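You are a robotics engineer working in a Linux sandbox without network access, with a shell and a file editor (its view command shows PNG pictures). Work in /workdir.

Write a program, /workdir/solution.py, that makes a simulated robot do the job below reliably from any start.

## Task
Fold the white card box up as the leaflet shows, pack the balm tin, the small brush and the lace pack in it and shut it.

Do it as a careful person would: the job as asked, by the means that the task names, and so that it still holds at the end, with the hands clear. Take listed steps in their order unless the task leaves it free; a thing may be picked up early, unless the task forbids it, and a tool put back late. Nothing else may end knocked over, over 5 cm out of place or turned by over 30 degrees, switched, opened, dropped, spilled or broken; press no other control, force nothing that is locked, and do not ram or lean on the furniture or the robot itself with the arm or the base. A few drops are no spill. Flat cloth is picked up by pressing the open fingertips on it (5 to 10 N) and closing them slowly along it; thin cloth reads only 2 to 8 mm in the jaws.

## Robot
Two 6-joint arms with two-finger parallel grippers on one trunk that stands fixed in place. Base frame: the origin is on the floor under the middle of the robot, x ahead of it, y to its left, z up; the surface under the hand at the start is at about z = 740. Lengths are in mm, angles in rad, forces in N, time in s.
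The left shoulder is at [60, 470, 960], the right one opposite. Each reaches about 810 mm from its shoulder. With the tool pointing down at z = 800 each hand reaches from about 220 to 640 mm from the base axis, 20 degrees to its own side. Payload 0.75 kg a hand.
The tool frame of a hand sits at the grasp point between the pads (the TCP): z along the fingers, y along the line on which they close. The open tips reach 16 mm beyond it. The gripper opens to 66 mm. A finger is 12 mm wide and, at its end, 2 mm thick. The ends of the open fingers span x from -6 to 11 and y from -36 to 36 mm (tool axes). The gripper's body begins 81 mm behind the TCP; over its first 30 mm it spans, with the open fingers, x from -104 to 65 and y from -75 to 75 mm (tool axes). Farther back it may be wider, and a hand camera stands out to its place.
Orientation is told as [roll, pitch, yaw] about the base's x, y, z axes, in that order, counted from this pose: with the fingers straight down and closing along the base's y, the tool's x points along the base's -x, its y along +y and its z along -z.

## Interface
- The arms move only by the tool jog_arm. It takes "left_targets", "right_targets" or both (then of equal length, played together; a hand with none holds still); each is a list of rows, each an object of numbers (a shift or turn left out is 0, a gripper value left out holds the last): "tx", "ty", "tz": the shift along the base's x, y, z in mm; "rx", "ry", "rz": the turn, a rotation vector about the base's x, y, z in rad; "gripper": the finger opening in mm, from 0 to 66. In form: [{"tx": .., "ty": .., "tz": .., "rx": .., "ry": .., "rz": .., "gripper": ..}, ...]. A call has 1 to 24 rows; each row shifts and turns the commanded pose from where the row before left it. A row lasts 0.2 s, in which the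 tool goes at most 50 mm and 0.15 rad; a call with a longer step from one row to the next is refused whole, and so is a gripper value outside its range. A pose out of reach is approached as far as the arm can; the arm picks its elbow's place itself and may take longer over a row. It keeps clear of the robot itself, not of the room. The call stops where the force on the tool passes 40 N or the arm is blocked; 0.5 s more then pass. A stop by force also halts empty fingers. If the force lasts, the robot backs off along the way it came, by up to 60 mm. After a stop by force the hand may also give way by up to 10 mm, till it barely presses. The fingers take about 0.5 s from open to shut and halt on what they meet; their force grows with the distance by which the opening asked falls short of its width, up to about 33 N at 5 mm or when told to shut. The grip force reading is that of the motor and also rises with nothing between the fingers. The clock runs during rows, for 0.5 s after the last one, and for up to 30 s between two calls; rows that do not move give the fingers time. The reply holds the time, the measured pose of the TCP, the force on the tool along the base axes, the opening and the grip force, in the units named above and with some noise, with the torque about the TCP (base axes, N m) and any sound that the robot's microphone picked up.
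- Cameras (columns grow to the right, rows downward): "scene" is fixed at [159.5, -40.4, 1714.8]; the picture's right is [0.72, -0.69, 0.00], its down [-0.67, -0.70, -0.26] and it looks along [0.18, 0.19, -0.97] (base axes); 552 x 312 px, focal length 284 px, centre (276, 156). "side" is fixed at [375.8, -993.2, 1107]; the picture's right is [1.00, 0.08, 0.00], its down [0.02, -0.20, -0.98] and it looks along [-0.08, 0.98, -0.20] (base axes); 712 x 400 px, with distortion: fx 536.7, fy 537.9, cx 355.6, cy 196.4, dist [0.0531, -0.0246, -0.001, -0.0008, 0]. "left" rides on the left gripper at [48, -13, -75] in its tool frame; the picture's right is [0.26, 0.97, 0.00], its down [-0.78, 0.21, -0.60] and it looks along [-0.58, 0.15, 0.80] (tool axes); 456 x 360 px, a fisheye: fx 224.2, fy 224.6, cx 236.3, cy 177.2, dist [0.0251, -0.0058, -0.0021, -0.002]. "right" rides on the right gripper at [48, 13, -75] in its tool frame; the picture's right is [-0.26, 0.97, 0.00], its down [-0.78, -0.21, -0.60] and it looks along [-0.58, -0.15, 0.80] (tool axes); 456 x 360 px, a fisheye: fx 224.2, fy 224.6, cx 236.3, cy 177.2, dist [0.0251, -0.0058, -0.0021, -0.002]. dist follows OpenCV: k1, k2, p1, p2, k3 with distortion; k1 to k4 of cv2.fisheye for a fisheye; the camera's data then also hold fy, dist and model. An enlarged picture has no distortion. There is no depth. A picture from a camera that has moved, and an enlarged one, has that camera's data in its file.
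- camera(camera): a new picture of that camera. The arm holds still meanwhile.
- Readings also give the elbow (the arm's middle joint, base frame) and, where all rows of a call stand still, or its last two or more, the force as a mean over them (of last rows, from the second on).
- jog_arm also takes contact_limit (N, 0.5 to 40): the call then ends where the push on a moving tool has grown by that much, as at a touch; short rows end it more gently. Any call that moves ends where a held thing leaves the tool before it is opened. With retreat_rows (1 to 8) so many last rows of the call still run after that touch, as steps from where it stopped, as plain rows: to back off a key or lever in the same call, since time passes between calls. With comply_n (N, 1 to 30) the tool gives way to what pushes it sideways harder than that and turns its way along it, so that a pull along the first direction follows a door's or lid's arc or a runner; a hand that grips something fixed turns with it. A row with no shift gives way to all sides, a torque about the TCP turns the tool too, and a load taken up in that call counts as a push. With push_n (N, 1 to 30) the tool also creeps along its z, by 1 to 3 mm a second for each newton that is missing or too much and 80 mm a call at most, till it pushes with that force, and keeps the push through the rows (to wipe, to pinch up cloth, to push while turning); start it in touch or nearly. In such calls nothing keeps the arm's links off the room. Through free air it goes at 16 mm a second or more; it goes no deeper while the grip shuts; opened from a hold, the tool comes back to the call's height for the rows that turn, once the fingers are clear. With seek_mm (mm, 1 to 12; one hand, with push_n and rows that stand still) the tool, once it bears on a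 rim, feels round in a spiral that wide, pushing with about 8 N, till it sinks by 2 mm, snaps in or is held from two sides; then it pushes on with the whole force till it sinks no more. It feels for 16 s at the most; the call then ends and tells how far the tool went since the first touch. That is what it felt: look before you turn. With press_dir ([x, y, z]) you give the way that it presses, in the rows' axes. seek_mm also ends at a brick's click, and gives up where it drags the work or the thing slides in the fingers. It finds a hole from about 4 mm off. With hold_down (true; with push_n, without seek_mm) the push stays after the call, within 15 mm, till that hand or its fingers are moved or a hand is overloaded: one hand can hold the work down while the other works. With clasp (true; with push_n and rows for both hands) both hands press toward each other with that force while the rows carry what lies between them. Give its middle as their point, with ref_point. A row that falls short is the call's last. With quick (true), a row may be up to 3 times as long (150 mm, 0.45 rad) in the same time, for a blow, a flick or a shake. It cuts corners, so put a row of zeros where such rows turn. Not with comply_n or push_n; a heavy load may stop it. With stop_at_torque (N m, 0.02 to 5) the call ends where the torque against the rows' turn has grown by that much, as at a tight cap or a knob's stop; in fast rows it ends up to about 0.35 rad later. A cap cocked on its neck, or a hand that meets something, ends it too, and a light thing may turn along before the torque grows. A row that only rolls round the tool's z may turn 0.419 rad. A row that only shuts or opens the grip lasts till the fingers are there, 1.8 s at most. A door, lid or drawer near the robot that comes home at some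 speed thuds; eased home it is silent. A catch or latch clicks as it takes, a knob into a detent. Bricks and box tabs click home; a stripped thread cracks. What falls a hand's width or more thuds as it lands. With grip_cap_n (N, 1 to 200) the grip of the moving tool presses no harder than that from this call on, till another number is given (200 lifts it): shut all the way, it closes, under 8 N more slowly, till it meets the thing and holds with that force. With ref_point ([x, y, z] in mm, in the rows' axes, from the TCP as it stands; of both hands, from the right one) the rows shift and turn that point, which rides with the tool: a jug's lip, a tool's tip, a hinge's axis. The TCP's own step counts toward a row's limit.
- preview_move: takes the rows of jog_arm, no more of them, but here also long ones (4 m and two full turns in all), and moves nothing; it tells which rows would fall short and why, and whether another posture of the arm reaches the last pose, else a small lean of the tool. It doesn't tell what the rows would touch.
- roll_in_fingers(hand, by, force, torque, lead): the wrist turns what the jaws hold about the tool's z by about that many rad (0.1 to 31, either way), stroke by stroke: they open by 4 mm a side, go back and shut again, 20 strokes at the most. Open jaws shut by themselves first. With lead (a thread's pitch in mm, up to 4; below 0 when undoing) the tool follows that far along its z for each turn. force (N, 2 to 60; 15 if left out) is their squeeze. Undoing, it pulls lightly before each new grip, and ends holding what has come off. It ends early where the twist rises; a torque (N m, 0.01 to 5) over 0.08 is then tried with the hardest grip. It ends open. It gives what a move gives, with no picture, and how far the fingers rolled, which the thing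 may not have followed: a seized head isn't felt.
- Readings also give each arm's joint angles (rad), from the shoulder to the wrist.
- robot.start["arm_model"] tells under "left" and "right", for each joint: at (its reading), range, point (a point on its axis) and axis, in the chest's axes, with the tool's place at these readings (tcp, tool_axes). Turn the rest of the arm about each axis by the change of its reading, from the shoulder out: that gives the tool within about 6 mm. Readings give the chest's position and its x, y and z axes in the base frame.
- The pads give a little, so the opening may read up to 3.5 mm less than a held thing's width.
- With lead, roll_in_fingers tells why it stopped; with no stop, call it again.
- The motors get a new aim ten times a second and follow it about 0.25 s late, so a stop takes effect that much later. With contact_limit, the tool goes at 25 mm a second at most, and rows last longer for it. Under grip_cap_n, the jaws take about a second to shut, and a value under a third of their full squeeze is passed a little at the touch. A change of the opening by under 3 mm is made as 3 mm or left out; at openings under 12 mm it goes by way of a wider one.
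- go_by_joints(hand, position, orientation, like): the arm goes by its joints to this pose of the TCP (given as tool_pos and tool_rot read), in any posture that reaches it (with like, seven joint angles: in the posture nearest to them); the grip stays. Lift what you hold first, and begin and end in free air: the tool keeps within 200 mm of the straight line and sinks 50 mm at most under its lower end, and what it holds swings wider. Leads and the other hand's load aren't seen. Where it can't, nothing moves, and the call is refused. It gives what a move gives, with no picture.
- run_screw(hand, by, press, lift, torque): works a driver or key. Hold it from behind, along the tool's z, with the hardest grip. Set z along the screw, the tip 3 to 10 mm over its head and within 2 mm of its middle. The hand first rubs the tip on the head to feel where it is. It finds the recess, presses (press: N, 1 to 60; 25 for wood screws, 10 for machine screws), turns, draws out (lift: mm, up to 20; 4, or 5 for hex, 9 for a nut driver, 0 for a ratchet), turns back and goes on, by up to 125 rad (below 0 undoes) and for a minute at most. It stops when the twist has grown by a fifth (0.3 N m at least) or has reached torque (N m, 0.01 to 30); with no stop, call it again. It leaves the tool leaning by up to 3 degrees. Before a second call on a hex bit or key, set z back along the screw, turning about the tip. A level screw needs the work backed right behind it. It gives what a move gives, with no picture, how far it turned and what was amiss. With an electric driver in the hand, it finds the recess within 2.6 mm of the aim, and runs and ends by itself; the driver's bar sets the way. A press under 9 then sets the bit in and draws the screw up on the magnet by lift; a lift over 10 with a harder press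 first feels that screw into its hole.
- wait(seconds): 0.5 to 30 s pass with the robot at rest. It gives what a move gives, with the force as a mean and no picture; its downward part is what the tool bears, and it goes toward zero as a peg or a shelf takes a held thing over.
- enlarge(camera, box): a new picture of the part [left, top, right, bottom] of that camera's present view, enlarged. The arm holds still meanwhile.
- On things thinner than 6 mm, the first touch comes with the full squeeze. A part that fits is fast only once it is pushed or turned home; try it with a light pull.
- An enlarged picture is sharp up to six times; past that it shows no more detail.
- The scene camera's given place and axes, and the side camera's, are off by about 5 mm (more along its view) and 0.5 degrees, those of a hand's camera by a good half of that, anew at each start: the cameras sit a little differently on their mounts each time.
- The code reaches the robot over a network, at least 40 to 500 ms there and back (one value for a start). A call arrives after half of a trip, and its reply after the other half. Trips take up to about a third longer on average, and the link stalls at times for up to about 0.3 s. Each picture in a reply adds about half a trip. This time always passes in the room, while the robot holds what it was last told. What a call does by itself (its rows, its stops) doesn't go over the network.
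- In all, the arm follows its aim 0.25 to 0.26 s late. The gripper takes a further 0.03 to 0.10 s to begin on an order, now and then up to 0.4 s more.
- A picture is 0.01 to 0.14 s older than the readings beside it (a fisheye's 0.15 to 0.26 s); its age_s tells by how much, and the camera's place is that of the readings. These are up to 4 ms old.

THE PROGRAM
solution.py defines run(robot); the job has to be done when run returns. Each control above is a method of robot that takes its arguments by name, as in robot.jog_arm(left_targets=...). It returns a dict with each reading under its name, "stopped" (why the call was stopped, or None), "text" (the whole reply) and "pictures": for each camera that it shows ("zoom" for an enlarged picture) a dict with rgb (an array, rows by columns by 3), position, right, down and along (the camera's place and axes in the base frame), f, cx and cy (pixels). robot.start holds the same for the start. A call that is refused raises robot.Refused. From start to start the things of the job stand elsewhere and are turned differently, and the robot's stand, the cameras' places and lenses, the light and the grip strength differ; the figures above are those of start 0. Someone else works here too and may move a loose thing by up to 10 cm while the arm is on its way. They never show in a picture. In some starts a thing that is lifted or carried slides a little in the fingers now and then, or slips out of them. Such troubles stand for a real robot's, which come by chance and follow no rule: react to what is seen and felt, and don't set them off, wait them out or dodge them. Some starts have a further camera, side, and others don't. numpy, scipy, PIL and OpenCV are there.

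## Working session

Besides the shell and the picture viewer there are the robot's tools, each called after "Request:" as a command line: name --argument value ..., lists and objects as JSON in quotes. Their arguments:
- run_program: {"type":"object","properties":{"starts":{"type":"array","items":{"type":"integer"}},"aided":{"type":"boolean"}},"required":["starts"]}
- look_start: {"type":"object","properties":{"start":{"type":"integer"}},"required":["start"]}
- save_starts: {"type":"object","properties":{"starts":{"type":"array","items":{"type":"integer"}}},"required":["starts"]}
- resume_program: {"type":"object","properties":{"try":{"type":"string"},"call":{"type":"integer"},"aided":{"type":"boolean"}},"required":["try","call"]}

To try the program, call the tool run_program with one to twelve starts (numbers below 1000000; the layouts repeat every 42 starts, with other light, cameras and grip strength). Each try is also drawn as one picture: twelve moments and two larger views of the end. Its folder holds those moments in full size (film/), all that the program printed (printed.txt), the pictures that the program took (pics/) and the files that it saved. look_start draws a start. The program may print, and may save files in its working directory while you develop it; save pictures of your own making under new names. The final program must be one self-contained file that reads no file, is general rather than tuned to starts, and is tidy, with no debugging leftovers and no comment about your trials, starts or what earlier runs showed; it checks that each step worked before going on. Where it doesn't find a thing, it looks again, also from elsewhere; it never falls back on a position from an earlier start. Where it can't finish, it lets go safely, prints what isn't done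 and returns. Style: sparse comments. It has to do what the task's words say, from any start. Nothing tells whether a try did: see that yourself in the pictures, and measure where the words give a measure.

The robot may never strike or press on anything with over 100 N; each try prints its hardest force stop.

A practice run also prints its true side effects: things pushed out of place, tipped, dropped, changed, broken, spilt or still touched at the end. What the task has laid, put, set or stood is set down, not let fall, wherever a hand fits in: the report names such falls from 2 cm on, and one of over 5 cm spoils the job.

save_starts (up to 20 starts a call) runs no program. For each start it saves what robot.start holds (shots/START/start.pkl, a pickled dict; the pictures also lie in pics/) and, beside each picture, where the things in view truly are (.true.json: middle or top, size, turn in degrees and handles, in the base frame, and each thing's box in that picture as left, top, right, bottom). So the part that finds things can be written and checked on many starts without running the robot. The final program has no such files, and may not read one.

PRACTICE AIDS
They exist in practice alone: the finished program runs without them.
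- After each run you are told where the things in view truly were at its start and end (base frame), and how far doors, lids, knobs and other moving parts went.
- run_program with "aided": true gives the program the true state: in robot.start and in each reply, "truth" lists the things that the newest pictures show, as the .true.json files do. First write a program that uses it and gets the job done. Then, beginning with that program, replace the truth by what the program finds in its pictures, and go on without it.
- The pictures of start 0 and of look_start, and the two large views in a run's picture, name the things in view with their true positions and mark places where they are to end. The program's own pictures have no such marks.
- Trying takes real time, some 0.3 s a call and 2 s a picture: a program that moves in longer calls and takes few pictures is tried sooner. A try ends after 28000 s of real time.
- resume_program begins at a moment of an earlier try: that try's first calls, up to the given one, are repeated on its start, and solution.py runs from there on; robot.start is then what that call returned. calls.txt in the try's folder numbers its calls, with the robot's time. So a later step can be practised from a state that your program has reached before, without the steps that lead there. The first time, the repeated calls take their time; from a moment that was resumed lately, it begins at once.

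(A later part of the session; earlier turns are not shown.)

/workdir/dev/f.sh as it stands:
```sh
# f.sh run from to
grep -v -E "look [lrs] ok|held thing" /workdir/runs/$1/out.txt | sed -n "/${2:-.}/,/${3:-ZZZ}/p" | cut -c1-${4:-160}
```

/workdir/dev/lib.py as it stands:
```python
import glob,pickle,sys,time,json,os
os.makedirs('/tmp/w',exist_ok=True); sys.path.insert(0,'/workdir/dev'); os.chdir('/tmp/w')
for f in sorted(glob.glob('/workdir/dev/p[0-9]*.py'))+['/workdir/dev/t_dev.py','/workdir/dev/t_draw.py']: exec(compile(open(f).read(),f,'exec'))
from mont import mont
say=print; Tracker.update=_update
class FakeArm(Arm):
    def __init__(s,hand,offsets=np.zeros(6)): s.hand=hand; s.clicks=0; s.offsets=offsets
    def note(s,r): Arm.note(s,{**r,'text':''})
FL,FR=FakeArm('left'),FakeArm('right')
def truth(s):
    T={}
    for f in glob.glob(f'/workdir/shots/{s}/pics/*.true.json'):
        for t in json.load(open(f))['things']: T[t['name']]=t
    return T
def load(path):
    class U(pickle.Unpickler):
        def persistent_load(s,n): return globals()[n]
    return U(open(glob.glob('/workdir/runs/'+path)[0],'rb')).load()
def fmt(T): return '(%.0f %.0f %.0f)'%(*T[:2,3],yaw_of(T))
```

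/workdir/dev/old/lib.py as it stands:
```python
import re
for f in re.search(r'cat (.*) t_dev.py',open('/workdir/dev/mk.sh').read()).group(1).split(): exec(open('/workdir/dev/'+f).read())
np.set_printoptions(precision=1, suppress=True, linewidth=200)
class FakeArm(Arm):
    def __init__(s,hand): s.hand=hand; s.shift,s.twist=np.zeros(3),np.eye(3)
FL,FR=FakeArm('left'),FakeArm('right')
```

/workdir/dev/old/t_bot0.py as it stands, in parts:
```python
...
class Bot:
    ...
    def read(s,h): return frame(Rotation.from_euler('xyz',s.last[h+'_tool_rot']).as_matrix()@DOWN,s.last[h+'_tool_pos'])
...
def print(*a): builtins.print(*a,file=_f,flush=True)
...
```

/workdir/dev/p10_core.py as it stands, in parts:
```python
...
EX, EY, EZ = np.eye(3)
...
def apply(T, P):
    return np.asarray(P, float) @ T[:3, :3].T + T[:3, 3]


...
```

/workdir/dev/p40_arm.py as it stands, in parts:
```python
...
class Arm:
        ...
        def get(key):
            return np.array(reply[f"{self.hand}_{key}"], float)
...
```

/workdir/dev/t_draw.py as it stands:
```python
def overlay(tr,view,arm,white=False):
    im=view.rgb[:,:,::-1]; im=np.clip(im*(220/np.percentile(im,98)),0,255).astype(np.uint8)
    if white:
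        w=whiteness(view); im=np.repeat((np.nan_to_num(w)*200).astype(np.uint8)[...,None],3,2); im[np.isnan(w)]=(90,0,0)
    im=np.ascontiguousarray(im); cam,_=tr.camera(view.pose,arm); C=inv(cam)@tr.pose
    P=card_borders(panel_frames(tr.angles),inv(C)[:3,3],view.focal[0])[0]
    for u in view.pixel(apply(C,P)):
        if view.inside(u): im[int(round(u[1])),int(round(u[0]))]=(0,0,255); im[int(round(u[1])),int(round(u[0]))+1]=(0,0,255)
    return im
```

Request:
run_program --starts '[11]'

```text
start 11: the program ran to its end; ended at 96 s after 68 calls; force stops 0; side effects: none; picture: runs/059_start11/film.png
truly, at the start (base frame, mm): white card box middle [395.0, 175.0, 741.0], turned 20.0 degrees; balm tin middle [304.0, -85.0, 750.0], turned 143.0 degrees; white card box inside top [395.0, 177.0, 743.0], turned 20.0 degrees; small brush middle [410.0, -126.0, 750.0], turned -70.0 degrees; lace pack middle [602.0, -130.0, 749.0], turned 176.0 degrees; white card box front wall middle [428.0, 85.0, 741.0], turned to -0.0 degrees (shut 90.0, open 0.0); white card box back wall middle [362.0, 266.0, 741.0], turned to -0.0 degrees (shut 90.0, open 0.0); white card box left side middle [286.0, 136.0, 741.0], turned to 0.0 degrees (shut 90.0, open 0.0); white card box wall top middle [438.0, 59.0, 741.0], turned to -0.0 degrees (shut 90.0, open 0.0); white card box right side middle [504.0, 215.0, 741.0], turned to 0.0 degrees (shut 90.0, open 0.0); white card box left front ear middle [319.0, 44.0, 741.0], turned to -0.0 degrees (shut 90.0, open 0.0); white card box left back ear middle [254.0, 226.0, 741.0], turned to 0.0 degrees (shut 90.0, open 0.0); white card box inner wall middle [447.0, 33.0, 741.0], turned to 0.0 degrees (shut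 90.0, open 0.0); white card box right front ear middle [538.0, 123.0, 741.0], turned to -0.0 degrees (shut 90.0, open 0.0); white card box right back ear middle [472.0, 305.0, 741.0], turned to 0.0 degrees (shut 90.0, open 0.0); white card box lid middle [331.0, 351.0, 741.0], turned to 0.0 degrees (shut 90.0, open 0.0)
truly, at the end (base frame, mm): white card box middle [395.0, 175.0, 741.0], turned 20.0 degrees; balm tin middle [304.0, -85.0, 750.0], turned 143.0 degrees; white card box inside top [395.0, 177.0, 743.0], turned 20.0 degrees; small brush middle [410.0, -126.0, 750.0], turned -70.0 degrees; lace pack middle [602.0, -130.0, 749.0], turned 176.0 degrees; white card box inner wall middle [447.0, 33.0, 741.0], turned to 0.0 degrees (shut 90.0, open 0.0); white card box left front ear middle [319.0, 44.0, 741.0], turned to -0.0 degrees (shut 90.0, open 0.0); white card box wall top middle [438.0, 59.0, 741.0], turned to -0.0 degrees (shut 90.0, open 0.0); white card box front wall middle [428.0, 85.0, 741.0], turned to -0.0 degrees (shut 90.0, open 0.0); white card box left side middle [286.0, 136.0, 741.0], turned to 0.0 degrees (shut 90.0, open 0.0); black cream dauber middle [395.0, -285.0, 769.0], turned -90.0 degrees; white card box right front ear middle [538.0, 123.0, 741.0], turned to -0.0 degrees (shut 90.0, open 0.0); white cream dauber middle [470.0, -285.0, 769.0], turned -90.0 degrees; blue cream dauber middle [320.0, -285.0, 769.0], turned -90.0 degrees; white card box left back ear middle [254.0, 226.0, 741.0], turned to 0.0 degrees (shut 90.0, open 0.0); brown cream dauber middle [545.0, -285.0, 769.0], turned -90.0 degrees
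truly, parts that move: white card box front wall turns from 90 (shut) to 0 (open) degrees: -0 at the start, -0 to -0 on the way, -0 at the end; white card box back wall turns from 90 (shut) to 0 (open) degrees: -0 at the start, -0 to -0 on the way, -0 at the end; white card box left side turns from 90 (shut) to 0 (open) degrees: 0 at the start, 0 to 0 on the way, 0 at the end; white card box wall top turns from 90 (shut) to 0 (open) degrees: -0 at the start, -0 to -0 on the way, -0 at the end; white card box right side turns from 90 (shut) to 0 (open) degrees: 0 at the start, 0 to 0 on the way, 0 at the end; white card box left front ear turns from 90 (shut) to 0 (open) degrees: -0 at the start, -0 to -0 on the way, -0 at the end; white card box left back ear turns from 90 (shut) to 0 (open) degrees: 0 at the start, 0 to 0 on the way, 0 at the end; white card box inner wall turns from 90 (shut) to 0 (open) degrees: 0 at the start, 0 to 0 on the way, 0 at the end
```

```bash
cat /workdir/runs/059_start11/out.txt | cut -c1-320
```

```text
057_start11 right [403.6 -58.6 757.7] [404.5 -59.2 813.9] [-0.01, -0.0, -1.0] [-0.99, 0.16, 0.01]
057_start11 left [268.1 -55.3 795.2] [267.5 -55.4 854.4] [0.19, -0.38, -0.91] [-0.28, -0.9, 0.32]
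   down left hand would fall short: row 14, 15,  (row 14: the arm would meet the robot's body; short by 4.0 mm and 0.0 rad; no clear posture reaches the last pose from here; it does with the tool turned by [-0.244, 0.052, -0.07] rad about the base a
   diag left hand would fall short: row 10, 11,  (row 10: the arm would meet the robot's body; short by 6.0 mm and 0.0 rad; no clear posture reaches the last pose from here; it does with the tool turned by [-0.244, 0.401, -0.227] rad about the base 
   x every row is in reach h
   y every row is in reach h
057_start5 right [368.6 -27.3 754. ] [369.9 -28.8 811.8] [0.02, -0.07, -1.0] [-0.98, 0.18, -0.04]
057_start5 left [242.6  -0.1 794.7] [242.8  -0.8 854.6] [0.12, -0.4, -0.91] [-0.13, -0.92, 0.38]
   down left hand would fall short: row 10, 11,  (row 10: the arm would meet the robot's body; short by 4.0 mm and 0.0 rad; no clear posture reaches the last pose from here; it does with the tool turned by [-0.314, 0.367, -0.209] rad about the base 
   diag left hand would fall short: row 10, 11,  (row 10: the arm would meet the robot's body; short by 5.0 mm and 0.0 rad; no clear posture reaches the last pose from here; it does with the tool turned by [0.07, 0.471, -0.209] rad about the base ax
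   x left hand would fall short: row 15, 16,  (row 15: the arm would meet the robot's body; short by 5.0 mm and 0.0 rad; no clear posture reaches the last pose from here)
   y every row is in reach h
057_start10 right [405.  -40.7 766.5] [405.5 -40.2 828. ] [0.03, -0.01, -1.0] [-0.99, 0.15, -0.03]
057_start10 left [275.6 -17.9 792.8] [274.2 -15.1 849.1] [0.11, -0.34, -0.93] [-0.09, -0.94, 0.33]
   down every row is in reach h
   diag left hand would fall short: row 18, 19,  (row 18: the arm would meet the robot's body; short by 6.0 mm and 0.0 rad; no clear posture reaches the last pose from here; it does with the tool turned by [-0.157, 0.175, -0.087] rad about the base 
   x every row is in reach h
   y every row is in reach h
057_start13 right [393.1 -53.7 759.4] [392.7 -55.8 815.1] [0.0, -0.06, -1.0] [-0.99, 0.12, -0.01]
057_start13 left [261.7 -24.3 793.6] [260.  -23.8 851.2] [0.13, -0.42, -0.9] [-0.24, -0.89, 0.38]
   down left hand would fall short: row 13, 14,  (row 13: the arm would meet the robot's body; short by 5.0 mm and 0.0 rad; no clear posture reaches the last pose from here; it does with the tool turned by [-0.244, 0.035, -0.052] rad about the base 
   diag left hand would fall short: row 9, 10, 1 (row 9: the arm would meet the robot's body; short by 5.0 mm and 0.0 rad; no clear posture reaches the last pose from here; it does with the tool turned by [-0.262, 0.384, -0.227] rad about the base a
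   x left hand would fall short: row 22, 23 ( (row 22: the arm would meet the robot's body; short by 3.0 mm and 0.0 rad; no clear posture reaches the last pose from here; it does with the tool turned by [-0.14, 0.192, -0.105] rad about the base a
   y every row is in reach h
```

```bash
cd /workdir/dev; cat > d29.py <<'EOF'
exec(open('lib.py').read())
import re
for d in sorted(glob.glob('/workdir/runs/057_*')):
    L=pickle.load(open(d+'/log.pkl','rb')); out=open(d+'/out.txt').read()
    marks=[(int(n),t) for t,n in re.findall(r'MARK (\w+) (\d+)',out)]
    res={}
    for i,(nm,r) in enumerate(L):
        for h in ('left','right'):
            if r['kw'].get(h+'_targets'):
                a=FakeArm(h); a.note(r); w=apply(a.pose,-216*EZ); dist=np.hypot(max(w[0]-165,0),max(w[2]-920,0))
                if dist<88:
                    ph=next((t for n,t in marks if n>=i),'end'); k=(ph,h[0])
                    if k not in res or dist<res[k][0]: res[k]=(dist,i,w,a.force[2])
    print(d.split('/')[-1],*[f"{k[0]}/{k[1]} {v[0]:.0f}@{v[1]}({v[2][0]:.0f},{v[2][1]:.0f},{v[2][2]-740:.0f})F{v[3]:.0f}" for k,v in res.items()])
EOF
python3 d29.py; for s in 5 11 10; do sh f.sh 057_start$s "MARK ears" "MARK front" | grep -E "shift|est"; done
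```

```text
057_start10 fearL/r 86@1119(233,-103,232)F3
057_start11 sideR/l 65@695(230,206,175)F19 end/l 87@1746(226,47,242)F24
057_start13 room/r 32@197(195,-235,189)F9 fearL/r 83@1082(230,-100,232)F3
057_start14 wingR/l 82@892(247,284,167)F24
057_start2
057_start20 fearL/r 87@1290(229,-117,239)F1
057_start3 packed/l 87@1571(250,8,196)F-0
057_start35
057_start4
057_start5 room/r 87@112(245,-232,215)F3 fearL/r 81@1065(230,-103,228)F3 front/l 82@1312(213,95,247)F23 packed/r 85@1885(243,-231,214)F6
057_start6
057_start7 fearL/r 79@1149(227,-107,229)F2
#1200 shift (348 32 -9) (320 60 -9) 7.5
#1230 front est 2 50 sideL=82 | 317 53 741 -9 0
#1243 front est 53 6 front=43 inner=21 | 319 53 741 -8 0
#1342 front est 51 109 front=52 top=35 inner=74 sideR=81 fearR=87 sideL=82 fearL=87 | 322 46 741 -9 0
#1440 front est 50 92 front=52 top=35 inner=74 sideR=81 fearR=87 sideL=82 fearL=87 | 328 41 741 -10 0
#1541 front est 51 111 front=52 top=37 inner=74 sideR=81 fearR=87 sideL=82 fearL=87 | 331 36 741 -12 0
#1638 front est 51 111 front=52 top=37 inner=74 sideR=81 fearR=87 sideL=82 fearL=87 | 338 34 741 -13 0
#1392 front est 0 49  | 357 23 741 -8 0
#1406 front est 49 38 front=43 inner=22 | 360 23 741 -7 0
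#1496 front est 46 114 front=52 top=35 inner=70 sideR=82 fearR=88 sideL=81 fearL=88 | 361 19 741 -6 0
#1585 front est 50 110 front=52 top=35 inner=71 sideR=82 fearR=87 sideL=81 fearL=87 | 366 19 741 -7 0
#1676 front est 53 111 front=52 top=35 inner=70 sideR=82 fearR=88 sideL=81 fearL=88 | 368 24 741 -6 0
#1789 front est 48 103 front=52 top=42 inner=70 sideR=82 fearR=87 bearR=89 sideL=82 fearL=87 | 370 15 741 -8 0
#1264 front est 0 51  | 350 33 741 -8 0
#1279 front est 32 44 front=43 inner=21 | 354 32 741 -7 0
```

```bash
cd /workdir/dev; cat p35_track.py; sh f.sh 057_start20 . "MARK ears" 200 | head -90
```

```text
def whiteness(view):
    """1 on the card's faces, 0 on wood and cut edges, nan on the robot."""
    warm = (view.colour[..., 0] - view.colour[..., 2]) / (view.grey + 6)
    level = np.percentile(view.grey, 90)
    white = np.percentile(warm[view.grey > 0.6 * level], 8) + 0.04
    shade = view.grey / (cv2.morphologyEx(view.grey, cv2.MORPH_CLOSE, disc(5)) + 1)
    image = (1 - (warm - white) / 0.45).clip(0, 1) * ((shade - 0.35) / 0.55).clip(0, 1)
    dark = (view.grey < 0.36 * level) & ((warm < white + 0.25) | (view.grey < 0.15 * level))
    image[cv2.dilate(cv2.morphologyEx(dark.astype(np.uint8), cv2.MORPH_OPEN, disc(3)), disc(2)) > 0] = np.nan
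    return image.astype(np.float32)


class Evidence:
    """For each direction and pixel, how much speaks for an end of the card near by."""

    def __init__(self, view):
        self.view, self.white, self.layers, steps = view, whiteness(view), {}, []
        for angle in np.arange(8) * np.pi / 8:
            n, t = 1.7 * vec(np.cos(angle), np.sin(angle)), 2 * vec(np.sin(angle), -np.cos(angle))
            a, b, c, d = (cv2.warpAffine(self.white, np.c_[np.eye(2), by], (view.w, view.h), borderMode=cv2.BORDER_REPLICATE)
                          for by in (n + t, n - t, t - n, -t - n))
            steps.append((a + b - c - d) / 2)
        steps = np.array(steps + [-step for step in steps])
        self.known = ~np.isnan(steps) & view.inside(np.stack(np.meshgrid(np.arange(view.w), np.arange(view.h)), -1), 3)
        self.steps = np.nan_to_num(steps).clip(0, 0.6)

    def score(self, uv, n, slack=2):
        if slack not in self.layers:
            self.layers[slack] = self.known * np.array(
                [(cv2.dilate(step, disc(slack)) + cv2.dilate(step, disc(slack // 2))) / 2 - 0.22 for step in self.steps])
        layer = np.round(np.arctan2(n[:, 1], n[:, 0]) * 8 / np.pi).astype(int) % 16
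        ij = np.round(uv).astype(int)
        return self.layers[slack][layer, ij[..., 1].clip(0, self.view.h - 1), ij[..., 0].clip(0, self.view.w - 1)].sum(-1)


PART = {"left": slice(0, 6), "right": slice(6, 12), "scene": slice(12, 18), "pose": slice(18, 21),
        "hinges": slice(21, 35), "wobble": slice(35, 41)}
JOINT_DOUBT = np.radians([1.5, 0.7, 0.7, 3.5, 2.5, 3.0])


class Tracker:
    """Kalman filter over the joints' and the scene camera's offsets, the box's place and its creases' angles."""

    def __init__(self):
        self.x = np.zeros(41)
        self.cov = np.diag(np.r_[JOINT_DOUBT, JOINT_DOUBT, 5, 5, 8, [0.009] * 3, [1] * 3, [0.3] * 14, [1] * 6] ** 2)

    @property
    def pose(self):
        return planar(*self.x[PART["pose"]], TABLE + HALF)

    @property
    def angles(self):
        return dict(zip(HINGES, self.x[PART["hinges"]]))

    def doubt(self, name):
        i = PART["hinges"].start + HINGES.index(name)
        return np.sqrt(self.cov[i, i])

    def reset(self, part, value, spread):
        self.x[part], self.cov[part], self.cov[:, part] = value, 0, 0
        self.cov[part, part] = np.diag(np.square(spread))

    def expect(self, name, angle, spread):
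        i = PART["hinges"].start + HINGES.index(name)
        self.reset(slice(i, i + 1), angle, [spread])

    def moved(self, far=10.0, angle=4.0, to=None):
        to = self.pose if to is None else to
        self.reset(PART["pose"], (*to[:2, 3], yaw_of(to)), (far, far, angle))

    def shaken(self, names, spread):
        for name in names:
            self.expect(name, self.angles[name], np.hypot(self.doubt(name), spread))

    def camera(self, given, arm):
        """The camera's true frame, and how it shifts and turns with each entry of the state."""
        moves = np.zeros((6, len(self.x)))
        if arm is None:
            offset = self.x[PART["scene"]]
            T = frame(rot(offset[3:]) @ given[:3, :3], given[:3, 3] + offset[:3])
            centres = [("scene", T[:3, 3])]
        else:
            T, centres = arm.true(given @ inv(arm.lens)) @ arm.mount, []
            _, axes, points = chain(arm.hand, arm.joints + arm.offsets)
            moves[:, PART[arm.hand]] = np.vstack([np.cross(points, axes).T, axes.T])
        wobble, pivot = self.x[PART["wobble"]], apply(T, 100 * EZ)
        for part, centre in centres + [("wobble", pivot)]:
            moves[:, PART[part]] = np.block([[np.eye(3), np.cross(centre, np.eye(3)).T], [np.zeros((3, 3)), np.eye(3)]])
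        spin = np.radians(1) * np.r_[np.cross(self.pose[:3, 3], EZ), EZ]
        moves[:, PART["pose"]] = -np.c_[np.eye(6)[:, :2], spin]
        return frame(p=wobble[:3]) @ about(rot(wobble[3:]), pivot) @ T, moves

    def search_pose(self, evidence, camera, spread):
        view = evidence.view
        mm = np.linalg.norm(camera[:3, 3] - self.pose[:3, 3]) / view.focal[0]
        firm = np.ones(len(NAMES), bool)
        for name in HINGES:
            firm[carried_by(name)] &= self.doubt(name) < 8
        reach, start = 2.5 * spread, self.x[PART["pose"]].copy()
        while True:
            step = max(reach[0] / 12, 2.5 * mm)
            C = inv(camera) @ self.pose
            *border, panel = card_borders(panel_frames(self.angles), inv(C)[:3, 3], view.focal[0])
            P, along, off = (v[firm[panel]][::2] for v in border)
            shifts = grid(*[np.arange(-reach[0], reach[0] + 1, step)] * 2, [0])
            best = (-np.inf,)
            for yaw in np.arange(-reach[2], reach[2] + 0.1, step / 3):
                place = self.x[PART["pose"]] + yaw * EZ
                C = inv(camera) @ planar(*place, TABLE + HALF)
                uv = view.pixel(apply(C, P) + (shifts @ camera[:3, :3])[:, None])
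                score = evidence.score(uv, view.normals(C, P, along, off)[1], int(np.clip(0.8 * step / mm, 2, 12)))
                score = score - 0.2 * (((place + shifts - start) / spread) ** 2).sum(1)
                best = max(best, (score.max(), *(place + shifts[score.argmax()])))
            self.x[PART["pose"]] = best[1:]
            if step <= 2.5 * mm:
                return
            reach = 1.6 * vec(step, step, step / 3)

    def search_hinges(self, evidence, camera):
        loose = [name for name in HINGES if self.doubt(name) > 3]
        view, C, start = evidence.view, inv(camera) @ self.pose, self.angles
        for name in loose * (2 if len(loose) > 1 else 1):
            scores, spread = [], self.doubt(name)
            for angle in np.arange(max(-15 if "ear" in name else -1, start[name] - 3 * spread), min(115, start[name] + 3 * spread), 2.5):
                border = card_borders(panel_frames({**self.angles, name: angle}), inv(C)[:3, 3], view.focal[0])
                score = evidence.score(*view.normals(C, *border[:3]))
                scores.append((score - 0.3 * ((angle - start[name]) / spread) ** 2, angle))
            self.x[PART["hinges"].start + HINGES.index(name)] = max(scores, default=(0, start[name]))[1]

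    def measure(self, view, white, camera, moves, reach):
        """Distances from the model's borders to the picture's, and how the state changes them."""
        frames, C = panel_frames(self.angles), inv(camera) @ self.pose
        P, along, off, panel = card_borders(frames, inv(C)[:3, 3], view.focal[0])
        uv, n = view.normals(C, P, along, off)
        steps = np.arange(-reach - 2, reach + 2.01, 0.5)
        profile = sum(sample(white, (uv + k * n[:, ::-1] * (1, -1))[:, None] + steps[:, None] * n[:, None])
                      for k in (-1.5, 0, 1.5)) / 3
        drop, at = profile[:, :-5] - profile[:, 5:], steps[:-5] + 1.25
        open_to_view = view.inside(uv, 4) & ~np.isnan(drop[:, abs(at) < 2]).any(1)
        drop = np.nan_to_num(drop)
        best = (drop.clip(0, 0.6) * np.exp(-0.5 * (at / reach) ** 2) + 0.2 * drop).argmax(1)
        weight = drop.clip(0) ** 3 * (abs(at - at[best][:, None]) < 1.6) + 1e-9
        found = open_to_view & (drop[np.arange(len(P)), best] > 0.2)
        W = apply(self.pose, P)
        g = np.stack([((view.pixel(apply(inv(camera), W + 0.01 * e)) - uv) * n).sum(1) * 100 for e in np.eye(3)], 1)
        A = -np.hstack([g, np.cross(W, g)]) @ moves
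        for k, name in enumerate(HINGES):
            F, (_, point, axis, _) = self.pose @ frames[k + 1], PANELS[name]
            swing = np.cross(F[:3, :3] @ vec(*axis, 0), W - apply(F, (*point, 0)))
            A[:, PART["hinges"].start + k] = np.isin(panel, carried_by(name)) * (swing * g).sum(1) * np.radians(1)
        return A[found], (weight @ at / weight.sum(1))[found], panel[found], panel[open_to_view]

    def fit(self, evidence, arm):
        """The state and its covariance fitted to a picture, with each panel's matched and visible border points."""
        view, before = evidence.view, self.x.copy()
        camera, moves = self.camera(view.pose, arm)
        spread = np.sqrt(np.diag(moves @ self.cov @ moves.T))
        lever = np.c_[np.eye(3), np.cross(np.eye(3), self.pose[:3, 3]).T] @ moves
        far = np.sqrt(np.diag(lever @ self.cov @ lever.T)[:2].max())
        rough = np.degrees(spread[3:5].max()) > 1
        if far > 2.5:
            self.search_pose(evidence, camera, vec(far, far, np.degrees(spread[5])))
        self.search_hinges(evidence, camera)
        trust = inv(self.cov)
        for reach in (24, 16, 10, 7) * int(rough) + (5, 4, 3, 2):
            A, y, found, visible = self.measure(view, evidence.white, *self.camera(view.pose, arm), reach)
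            change = np.zeros(len(before))
            for k in range(5):
                scale = max(0.7, reach / (1.5 + k))
                weight = 1 / (2.5 * scale * (1 + ((y - A @ change) / scale) ** 2)) ** 2
                H = A.T @ (A * weight[:, None]) + trust
                change = np.linalg.solve(H, A.T @ (weight * y) - trust @ (self.x - before))
            self.x += change
        fitted, self.x[:] = self.x.copy(), before
        return fitted, inv(H), *(np.bincount(p, minlength=len(NAMES)) for p in (found[abs(y - A @ change) < 1.2], visible))

    def update(self, view, arm, share=0.6):
        """Takes in a picture, unless the outline doesn't match it. Panels that alone don't match are sought afresh."""
        self.reset(PART["wobble"], 0, vec(0.6, 0.6, 0.6, 0.004, 0.004, 0.004))
        evidence, before = Evidence(view), (self.x.copy(), self.cov.copy())
        best = _, _, matched, visible = self.fit(evidence, arm)
        astray = [n for n in HINGES if n != "top" and matched[INDEX[n]] < 0.45 * visible[INDEX[n]] - 3]
        if 0 < len(astray) < 5:
            for name in astray:
                self.expect(name, self.angles[name], 12 if name[:3] in ("sid", "fro") else 35)
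            again = self.fit(evidence, arm)
            if again[2].sum() > matched.sum() + 6 and (again[3] - again[2]).sum() < (visible - matched).sum() - 6:
                best = again
        self.matched, self.visible = best[2:]
        good = self.matched.sum() >= max(35, (share - 0.1 * (self.angles["front"] > 80)) * self.visible.sum())
        good &= max(best[0][PART["hinges"]][HINGES.index(name)] for name in ("back", "front", "sideL", "sideR")) < 102
        self.x[:], self.cov = best[:2] if good else before
        return good

    def decide(self, view, *guesses):
        """Takes in a scene picture with the set of angles (and their spreads) that fits it best."""
        before, results = (self.x.copy(), self.cov.copy()), []
        for guess in guesses:
            self.x[:], self.cov = before[0], before[1].copy()
            for name, (angle, spread) in guess.items():
                self.expect(name, angle, spread)
            good = self.update(view, None)
            results.append((good, good * (2 * self.matched.sum() - self.visible.sum()), self.x.copy(), self.cov))
        good, _, self.x[:], self.cov = max(results, key=lambda result: result[:2])
        return good


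MARK cal 38
MARK room 169
#169 shift (342 258 26) (395 105 26) 36.9
#190 look l BAD 81/179 err 7 -6 3
#190 look l BAD 81/179 err 7 -6 3
#241 look l BAD 107/193 err 17 1 1
#241 look l BAD 106/194 err 17 1 1
#277 shift (373 109 21) (395 120 21) 16.8
#293 look l BAD 95/164 err 11 0 -1
#293 look l BAD 94/163 err 11 0 -1
#328 shift (380 110 21) (395 120 21) 14.2
#345 look l BAD 70/168 err 7 -1 -2
#345 look l BAD 70/169 err 7 -1 -2
#382 shift (391 121 22) (380 180 0) 3.2
#476 STOP 8 (left hand): the force on the tool 
sideR #196 -0 17 25 31 31 38 41 70 73 74/78 80 80 #479 f1 p0.0 (396 109 24) (341 188 -1)
MARK sideR 479
#479 shift (341 188 -1) (380 195 0) 2.6
#481 look l BAD 71/132 err 7 7 1 wingR 35/0?4
#504 STOP 1 (left hand): the force on the tool 
sideL #493 1 16 30 66 78 81 #616 f1 p0.0 (381 193 0) (445 189 6)
MARK sideL 616
#629 STOP 1 (left hand): the force on the tool 
#637 shift (461 195 6) (440 270 9) 2.7
#640 look l BAD 83/144 err 14 9 1
#676 look l BAD 164/362 err 11 7 1
#676 shift (464 268 7) (440 270 9) 2.4
#680 STOP 2 (left hand): the force on the tool 
#681 STOP 1 (left hand): the force on the tool 
#687 look l BAD 56/147 err -13 10 2 sideR 90/80?2
#691 STOP 2 (left hand): the force on the tool 
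#699 look l BAD 57/133 err -9 11 6 sideL 74/48?3
#699 look l BAD 50/131 err -9 11 6 sideL 74/48?3
#705 shift (456 263 3) (440 270 9) 2.4
#718 look l BAD 91/172 err 7 4 1
#718 look l BAD 101/184 err 7 4 1
#724 shift (451 264 6) (440 270 9) 2.3
#749 look l BAD 79/360 err 7 -9 1
#776 shift (462 275 5) (440 270 9) 2.4
#780 look l BAD 80/160 err 10 8 0 flap 20/0?3 wingL 49/33?3
#788 look l BAD 61/126 err 8 3 1 wingL 49/33?3
#788 look l BAD 64/160 err 8 3 1 wingL 49/33?3
#815 shift (465 276 7) (440 270 9) 2.4
#819 look l BAD 77/158 err 11 7 -0
#829 look l BAD 89/153 err 7 2 0
#829 look l BAD 89/185 err 7 2 0
#846 look l BAD 63/359 err 7 -6 1
wingL #620 -4/0 16/8 15/8 32/27 31/27 30/27 28 49/33 33 77 78 105/96 #871 f0 p0.0 (445 190 6) (451 279 9)
MARK wingL 871
wingR #873 4/1 15/10 22 29 60 81 93 #1014 f1 p-0.5 (452 279 9) (417 256 20)
MARK wingR 1014
flap #1017 59/1 #1017 f1 p0.0 (418 256 20) (418 256 20)
MARK flap 1017
inner #1020 2 11/14 21 27 37/34 39/44 56 #1178 f0 p0.0 (420 255 21) (400 301 21)
MARK inner 1178
#1183 shift (400 301 21) (350 30 -9) 8.4
#1186 look l BAD 132/281 err 2 7 -0 flap 57/1?2 sideR 67/80?3
#1200 look l BAD 13/135 err 6 2 -0 wingL 89/96?3
#1213 look r BAD 96/197 err 5 12 0
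#1213 ear fearR 0 est 2 true 1 12.0 0.0 inner=57 sideR=81 wingR=93 sideL=51 fearL=-2 bearL=-2 wingL=96 | 344 22 741 -9 0
#1225 ear fearR 1 est 46 true 50 12.0 0.0 sideR=73 fearR=50 | 344 21 741 -9 0
#1242 look r BAD 92/158 err 10 7 -0 sideR 87/74?4
#1242 look r BAD 92/158 err 10 7 -0 sideR 87/74?4
#1250 ear fearR 2 est 90 true 90 12.0 0.0 fearR=90 | 344 22 742 -9 0
MARK fearR 1250
#1255 look l BAD 91/157 err 4 6 0
#1269 ear fearL 0 est -0 true -2 12.0 1.0  | 346 19 741 -9 0
#1282 ear fearL 1 est 55 true 55 12.0 1.0 sideL=61 fearL=55 | 347 18 741 -8 0
#1299 ear fearL 2 est 90 true 91 12.0 1.0 fearL=91 | 348 17 741 -9 0
MARK fearL 1300
#1306 look r BAD 17/197 err 9 -1 1
#1320 ear bearL 0 est -1 true -2 -0.0 1.0  | 347 28 741 -8 0
#1332 ear bearL 1 est 59 true 58 -0.0 1.0 bearL=58 | 347 29 742 -8 0
#1345 ear bearL 2 est 92 true 91 -0.0 1.0 bearL=91 | 347 29 741 -8 0
MARK bearL 1346
#1350 look r BAD 126/217 err 7 8 1
#1363 look l BAD 44/285 err -3 7 1
#1363 ear bearR 0 est 0 true -0 -12.0 1.0  | 348 30 742 -9 0
#1378 ear bearR 1 est 46 true 45 -12.0 1.0 sideR=80 bearR=45 | 348 31 742 -9 0
#1394 ear bearR 2 est 88 true 87 -12.0 1.0 bearR=87 | 348 31 742 -9 0
MARK bearR 1395
MARK ears 1404
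#1404 shift (358 33 -9) (335 60 -9) 8.1
#1415 look l BAD 48/159 err 7 26 4 sideL 60/48?3
#1415 look l BAD 43/190 err 7 26 4 sideL 60/48?3
#1434 look l BAD 96/190 err 7 -3 -0
#1445 look r BAD 64/107 err 4 9 0
#1445 front est -1 60 sideR=82 sideL=49 | 326 55 741 -9 0
#1460 front est 39 26 front=42 inner=23 | 328 54 741 -9 0
#1479 STOP 1 (right hand): the force on the tool
```

```bash
cd /workdir/dev; cat ov.py; cat p30_view.py; python3 - <<'EOF'
import pickle
L=pickle.load(open('/workdir/runs/057_start20/log.pkl','rb'))
print([(i,n,r['kw'].get('camera')) for i,(n,r) in enumerate(L[:260]) if 'fit' in r])
EOF
```

```text
# ov.py run cols scale idx...: pictures with the fitted outline
exec(open('lib.py').read())
L=pickle.load(open(glob.glob('/workdir/runs/'+sys.argv[1]+'*')[0]+'/log.pkl','rb')); ims=[]
for i in sys.argv[4:]:
    r=L[int(i)][1]; v=View(list(r['pictures'].values())[0])
    if 'fit' in r:
        tr=Tracker(); tr.x[:]=r['fit'][1]; a=r['fit'][2]; arm=None
        if a: arm=FakeArm(a[0],tr.x[PART[a[0]]]); arm.joints,arm.lens,arm.mount=a[1:]
        im=overlay(tr,v,arm)
    else: im=np.ascontiguousarray(np.clip(v.rgb[:,:,::-1]*(220/np.percentile(v.rgb,98)),0,255).astype(np.uint8))
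    im=cv2.resize(im,(456,int(456*im.shape[0]/im.shape[1])),interpolation=cv2.INTER_AREA); cv2.putText(im,'#'+i,(3,22),0,0.8,(0,255,255),2); ims.append(im)
mont(ims,int(sys.argv[2]),scale=float(sys.argv[3]))
def sample(image, uv):
    return cv2.remap(image, uv[..., 0].astype(np.float32), uv[..., 1].astype(np.float32), cv2.INTER_LINEAR,
                     borderMode=cv2.BORDER_REPLICATE)


def disc(radius):
    return cv2.getStructuringElement(cv2.MORPH_ELLIPSE, (2 * int(radius) + 1,) * 2)


class View:
    """A picture with its camera."""

    def __init__(self, pic):
        self.rgb = np.asarray(pic["rgb"])
        self.h, self.w = self.rgb.shape[:2]
        axes = Rotation.from_matrix(np.array([pic["right"], pic["down"], pic["along"]], float).T).as_matrix()
        self.pose = frame(axes, pic["position"])
        self.focal = vec(pic["f"], pic.get("fy", pic["f"]))
        self.centre = vec(pic["cx"], pic["cy"]) - 0.5
        self.dist = np.asarray(pic["dist"], float) if pic.get("model") == "fisheye" else None
        self.colour = cv2.GaussianBlur(self.rgb.astype(np.float32), (0, 0), 0.6)
        self.grey = self.colour.mean(-1)

    def pixel(self, P):
        """Camera coordinates to pixels."""
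        if self.dist is None:
            return P[..., :2] / np.maximum(P[..., 2:], 1.0) * self.focal + self.centre
        r = np.maximum(np.hypot(P[..., 0], P[..., 1]), 1e-9)
        a = np.arctan2(r, P[..., 2]).clip(0, 1.4)
        bent = a * np.polyval([*self.dist[::-1], 1], a * a)
        return P[..., :2] * (bent / r)[..., None] * self.focal + self.centre

    def project(self, P):
        return self.pixel(apply(inv(self.pose), P))

    def inside(self, uv, margin=2):
        ok = (uv >= margin).all(-1) & (uv[..., 0] < self.w - 1 - margin) & (uv[..., 1] < self.h - 1 - margin)
        if self.dist is not None:
            ok &= np.linalg.norm(uv - self.centre, axis=-1) < 236 - margin
        return ok

    def fingers(self):
        """Where a hand's camera sees the robot."""
        if self.dist is None:
            return np.zeros_like(self.grey)
        dull = np.ptp(self.colour, axis=-1) < 8 + 0.25 * self.grey
        dark = cv2.morphologyEx((dull & (self.grey < 0.45 * np.percentile(self.grey, 90))).astype(np.uint8),
                                cv2.MORPH_OPEN, disc(2))
        parts = cv2.connectedComponents(dark)[1]
        return cv2.dilate((np.isin(parts, parts[-1]) * dark).astype(np.float32), disc(4))

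    def normals(self, C, P, along, off):
        """Pixels of edge points, with the picture's normals there; C takes the points to camera coordinates."""
        uv = self.pixel(apply(C, P))
        t = unit_rows(self.pixel(apply(C, P + 0.1 * along)) - uv)
        n = np.stack([t[:, 1], -t[:, 0]], 1)
        return uv, n * np.sign((n * (self.pixel(apply(C, P + 0.1 * off)) - uv)).sum(1))[:, None]


def finger_outline(opening):
    """Points on the fingers' outline in the tool frame, with tangent and outward direction."""
    P, along, off = [], [], []
    for s in (-1, 1):
        y = s * (opening / 2 + 0.35)
        far, near, outer = vec(-1.89, y, 16), vec(7.74, y, 16), vec(7.74, y + s * 2.77, 16)
        for start, way, span, count, outward in (
                (far, vec(-0.351, s * 0.095, -1), (2, 50), 20, -EX), (near, far - near, (0.15, 0.85), 6, EZ),
                (outer, vec(0.216, s * 0.391, -1), (2, 22), 12, s * EY)):
            P += [start + k * way for k in np.linspace(*span, count)]
            along += [way] * count
            off += [outward] * count
    return np.array(P), np.array(along), np.array(off)


def find_mount(view, lens, opening):
    """The hand camera's true frame on the tool, from where it sees the fingers; None if they don't stand out."""
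    outline, spread, x = finger_outline(opening), vec(3, 3, 3, 0.01, 0.01, 0.01), np.zeros(6)

    def mount(x):
        return frame(rot(x[3:]), x[:3]) @ lens

    def misses(x):
        return ((found - view.pixel(apply(inv(mount(x)), outline[0]))) * n).sum(1) * strong
    for reach in (14, 10, 6, 4, 3, 2, 2):
        uv, n = view.normals(inv(mount(x)), *outline)
        steps = np.arange(-reach - 1, reach + 1.01, 0.25)
        profile = sample(view.grey, uv[:, None] + steps[:, None] * n[:, None])
        rise, at = profile[:, 8:] - profile[:, :-8], steps[4:-4]
        best = (rise * np.exp(-0.5 * (at / reach) ** 2) / (profile[:, :-8] + 10) ** 0.7).argmax(1)
        weight = np.maximum(rise, 0) ** 3 * (abs(at - at[best][:, None]) < 1.6) + 1e-9
        found, strong = uv + (weight @ at / weight.sum(1))[:, None] * n, rise[np.arange(len(uv)), best] > 12
        x = least_squares(lambda x: np.r_[misses(x) / max(0.3, reach / 5), x / spread], x, x_scale=spread,
                          loss="cauchy", max_nfev=20).x
    return mount(x) if (strong & (abs(misses(x)) < 0.5)).mean() > 0.75 else None


[(7, 'camera', 'scene'), (8, 'enlarge', 'scene'), (11, 'camera', 'left'), (14, 'camera', 'left'), (17, 'camera', 'left'), (20, 'camera', 'left'), (23, 'camera', 'left'), (26, 'enlarge', 'scene'), (30, 'camera', 'right'), (33, 'camera', 'right'), (36, 'camera', 'right'), (172, 'camera', 'left'), (190, 'camera', 'left'), (193, 'enlarge', 'scene'), (196, 'camera', 'left'), (219, 'camera', 'left'), (241, 'camera', 'left'), (244, 'enlarge', 'scene'), (247, 'camera', 'left')]
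```

```bash
cd /workdir/dev; python3 ov.py 057_start20 4 1.0 8 11 14 17 20 23 26 172 190 193 241 244
```

```text
(no output)
```

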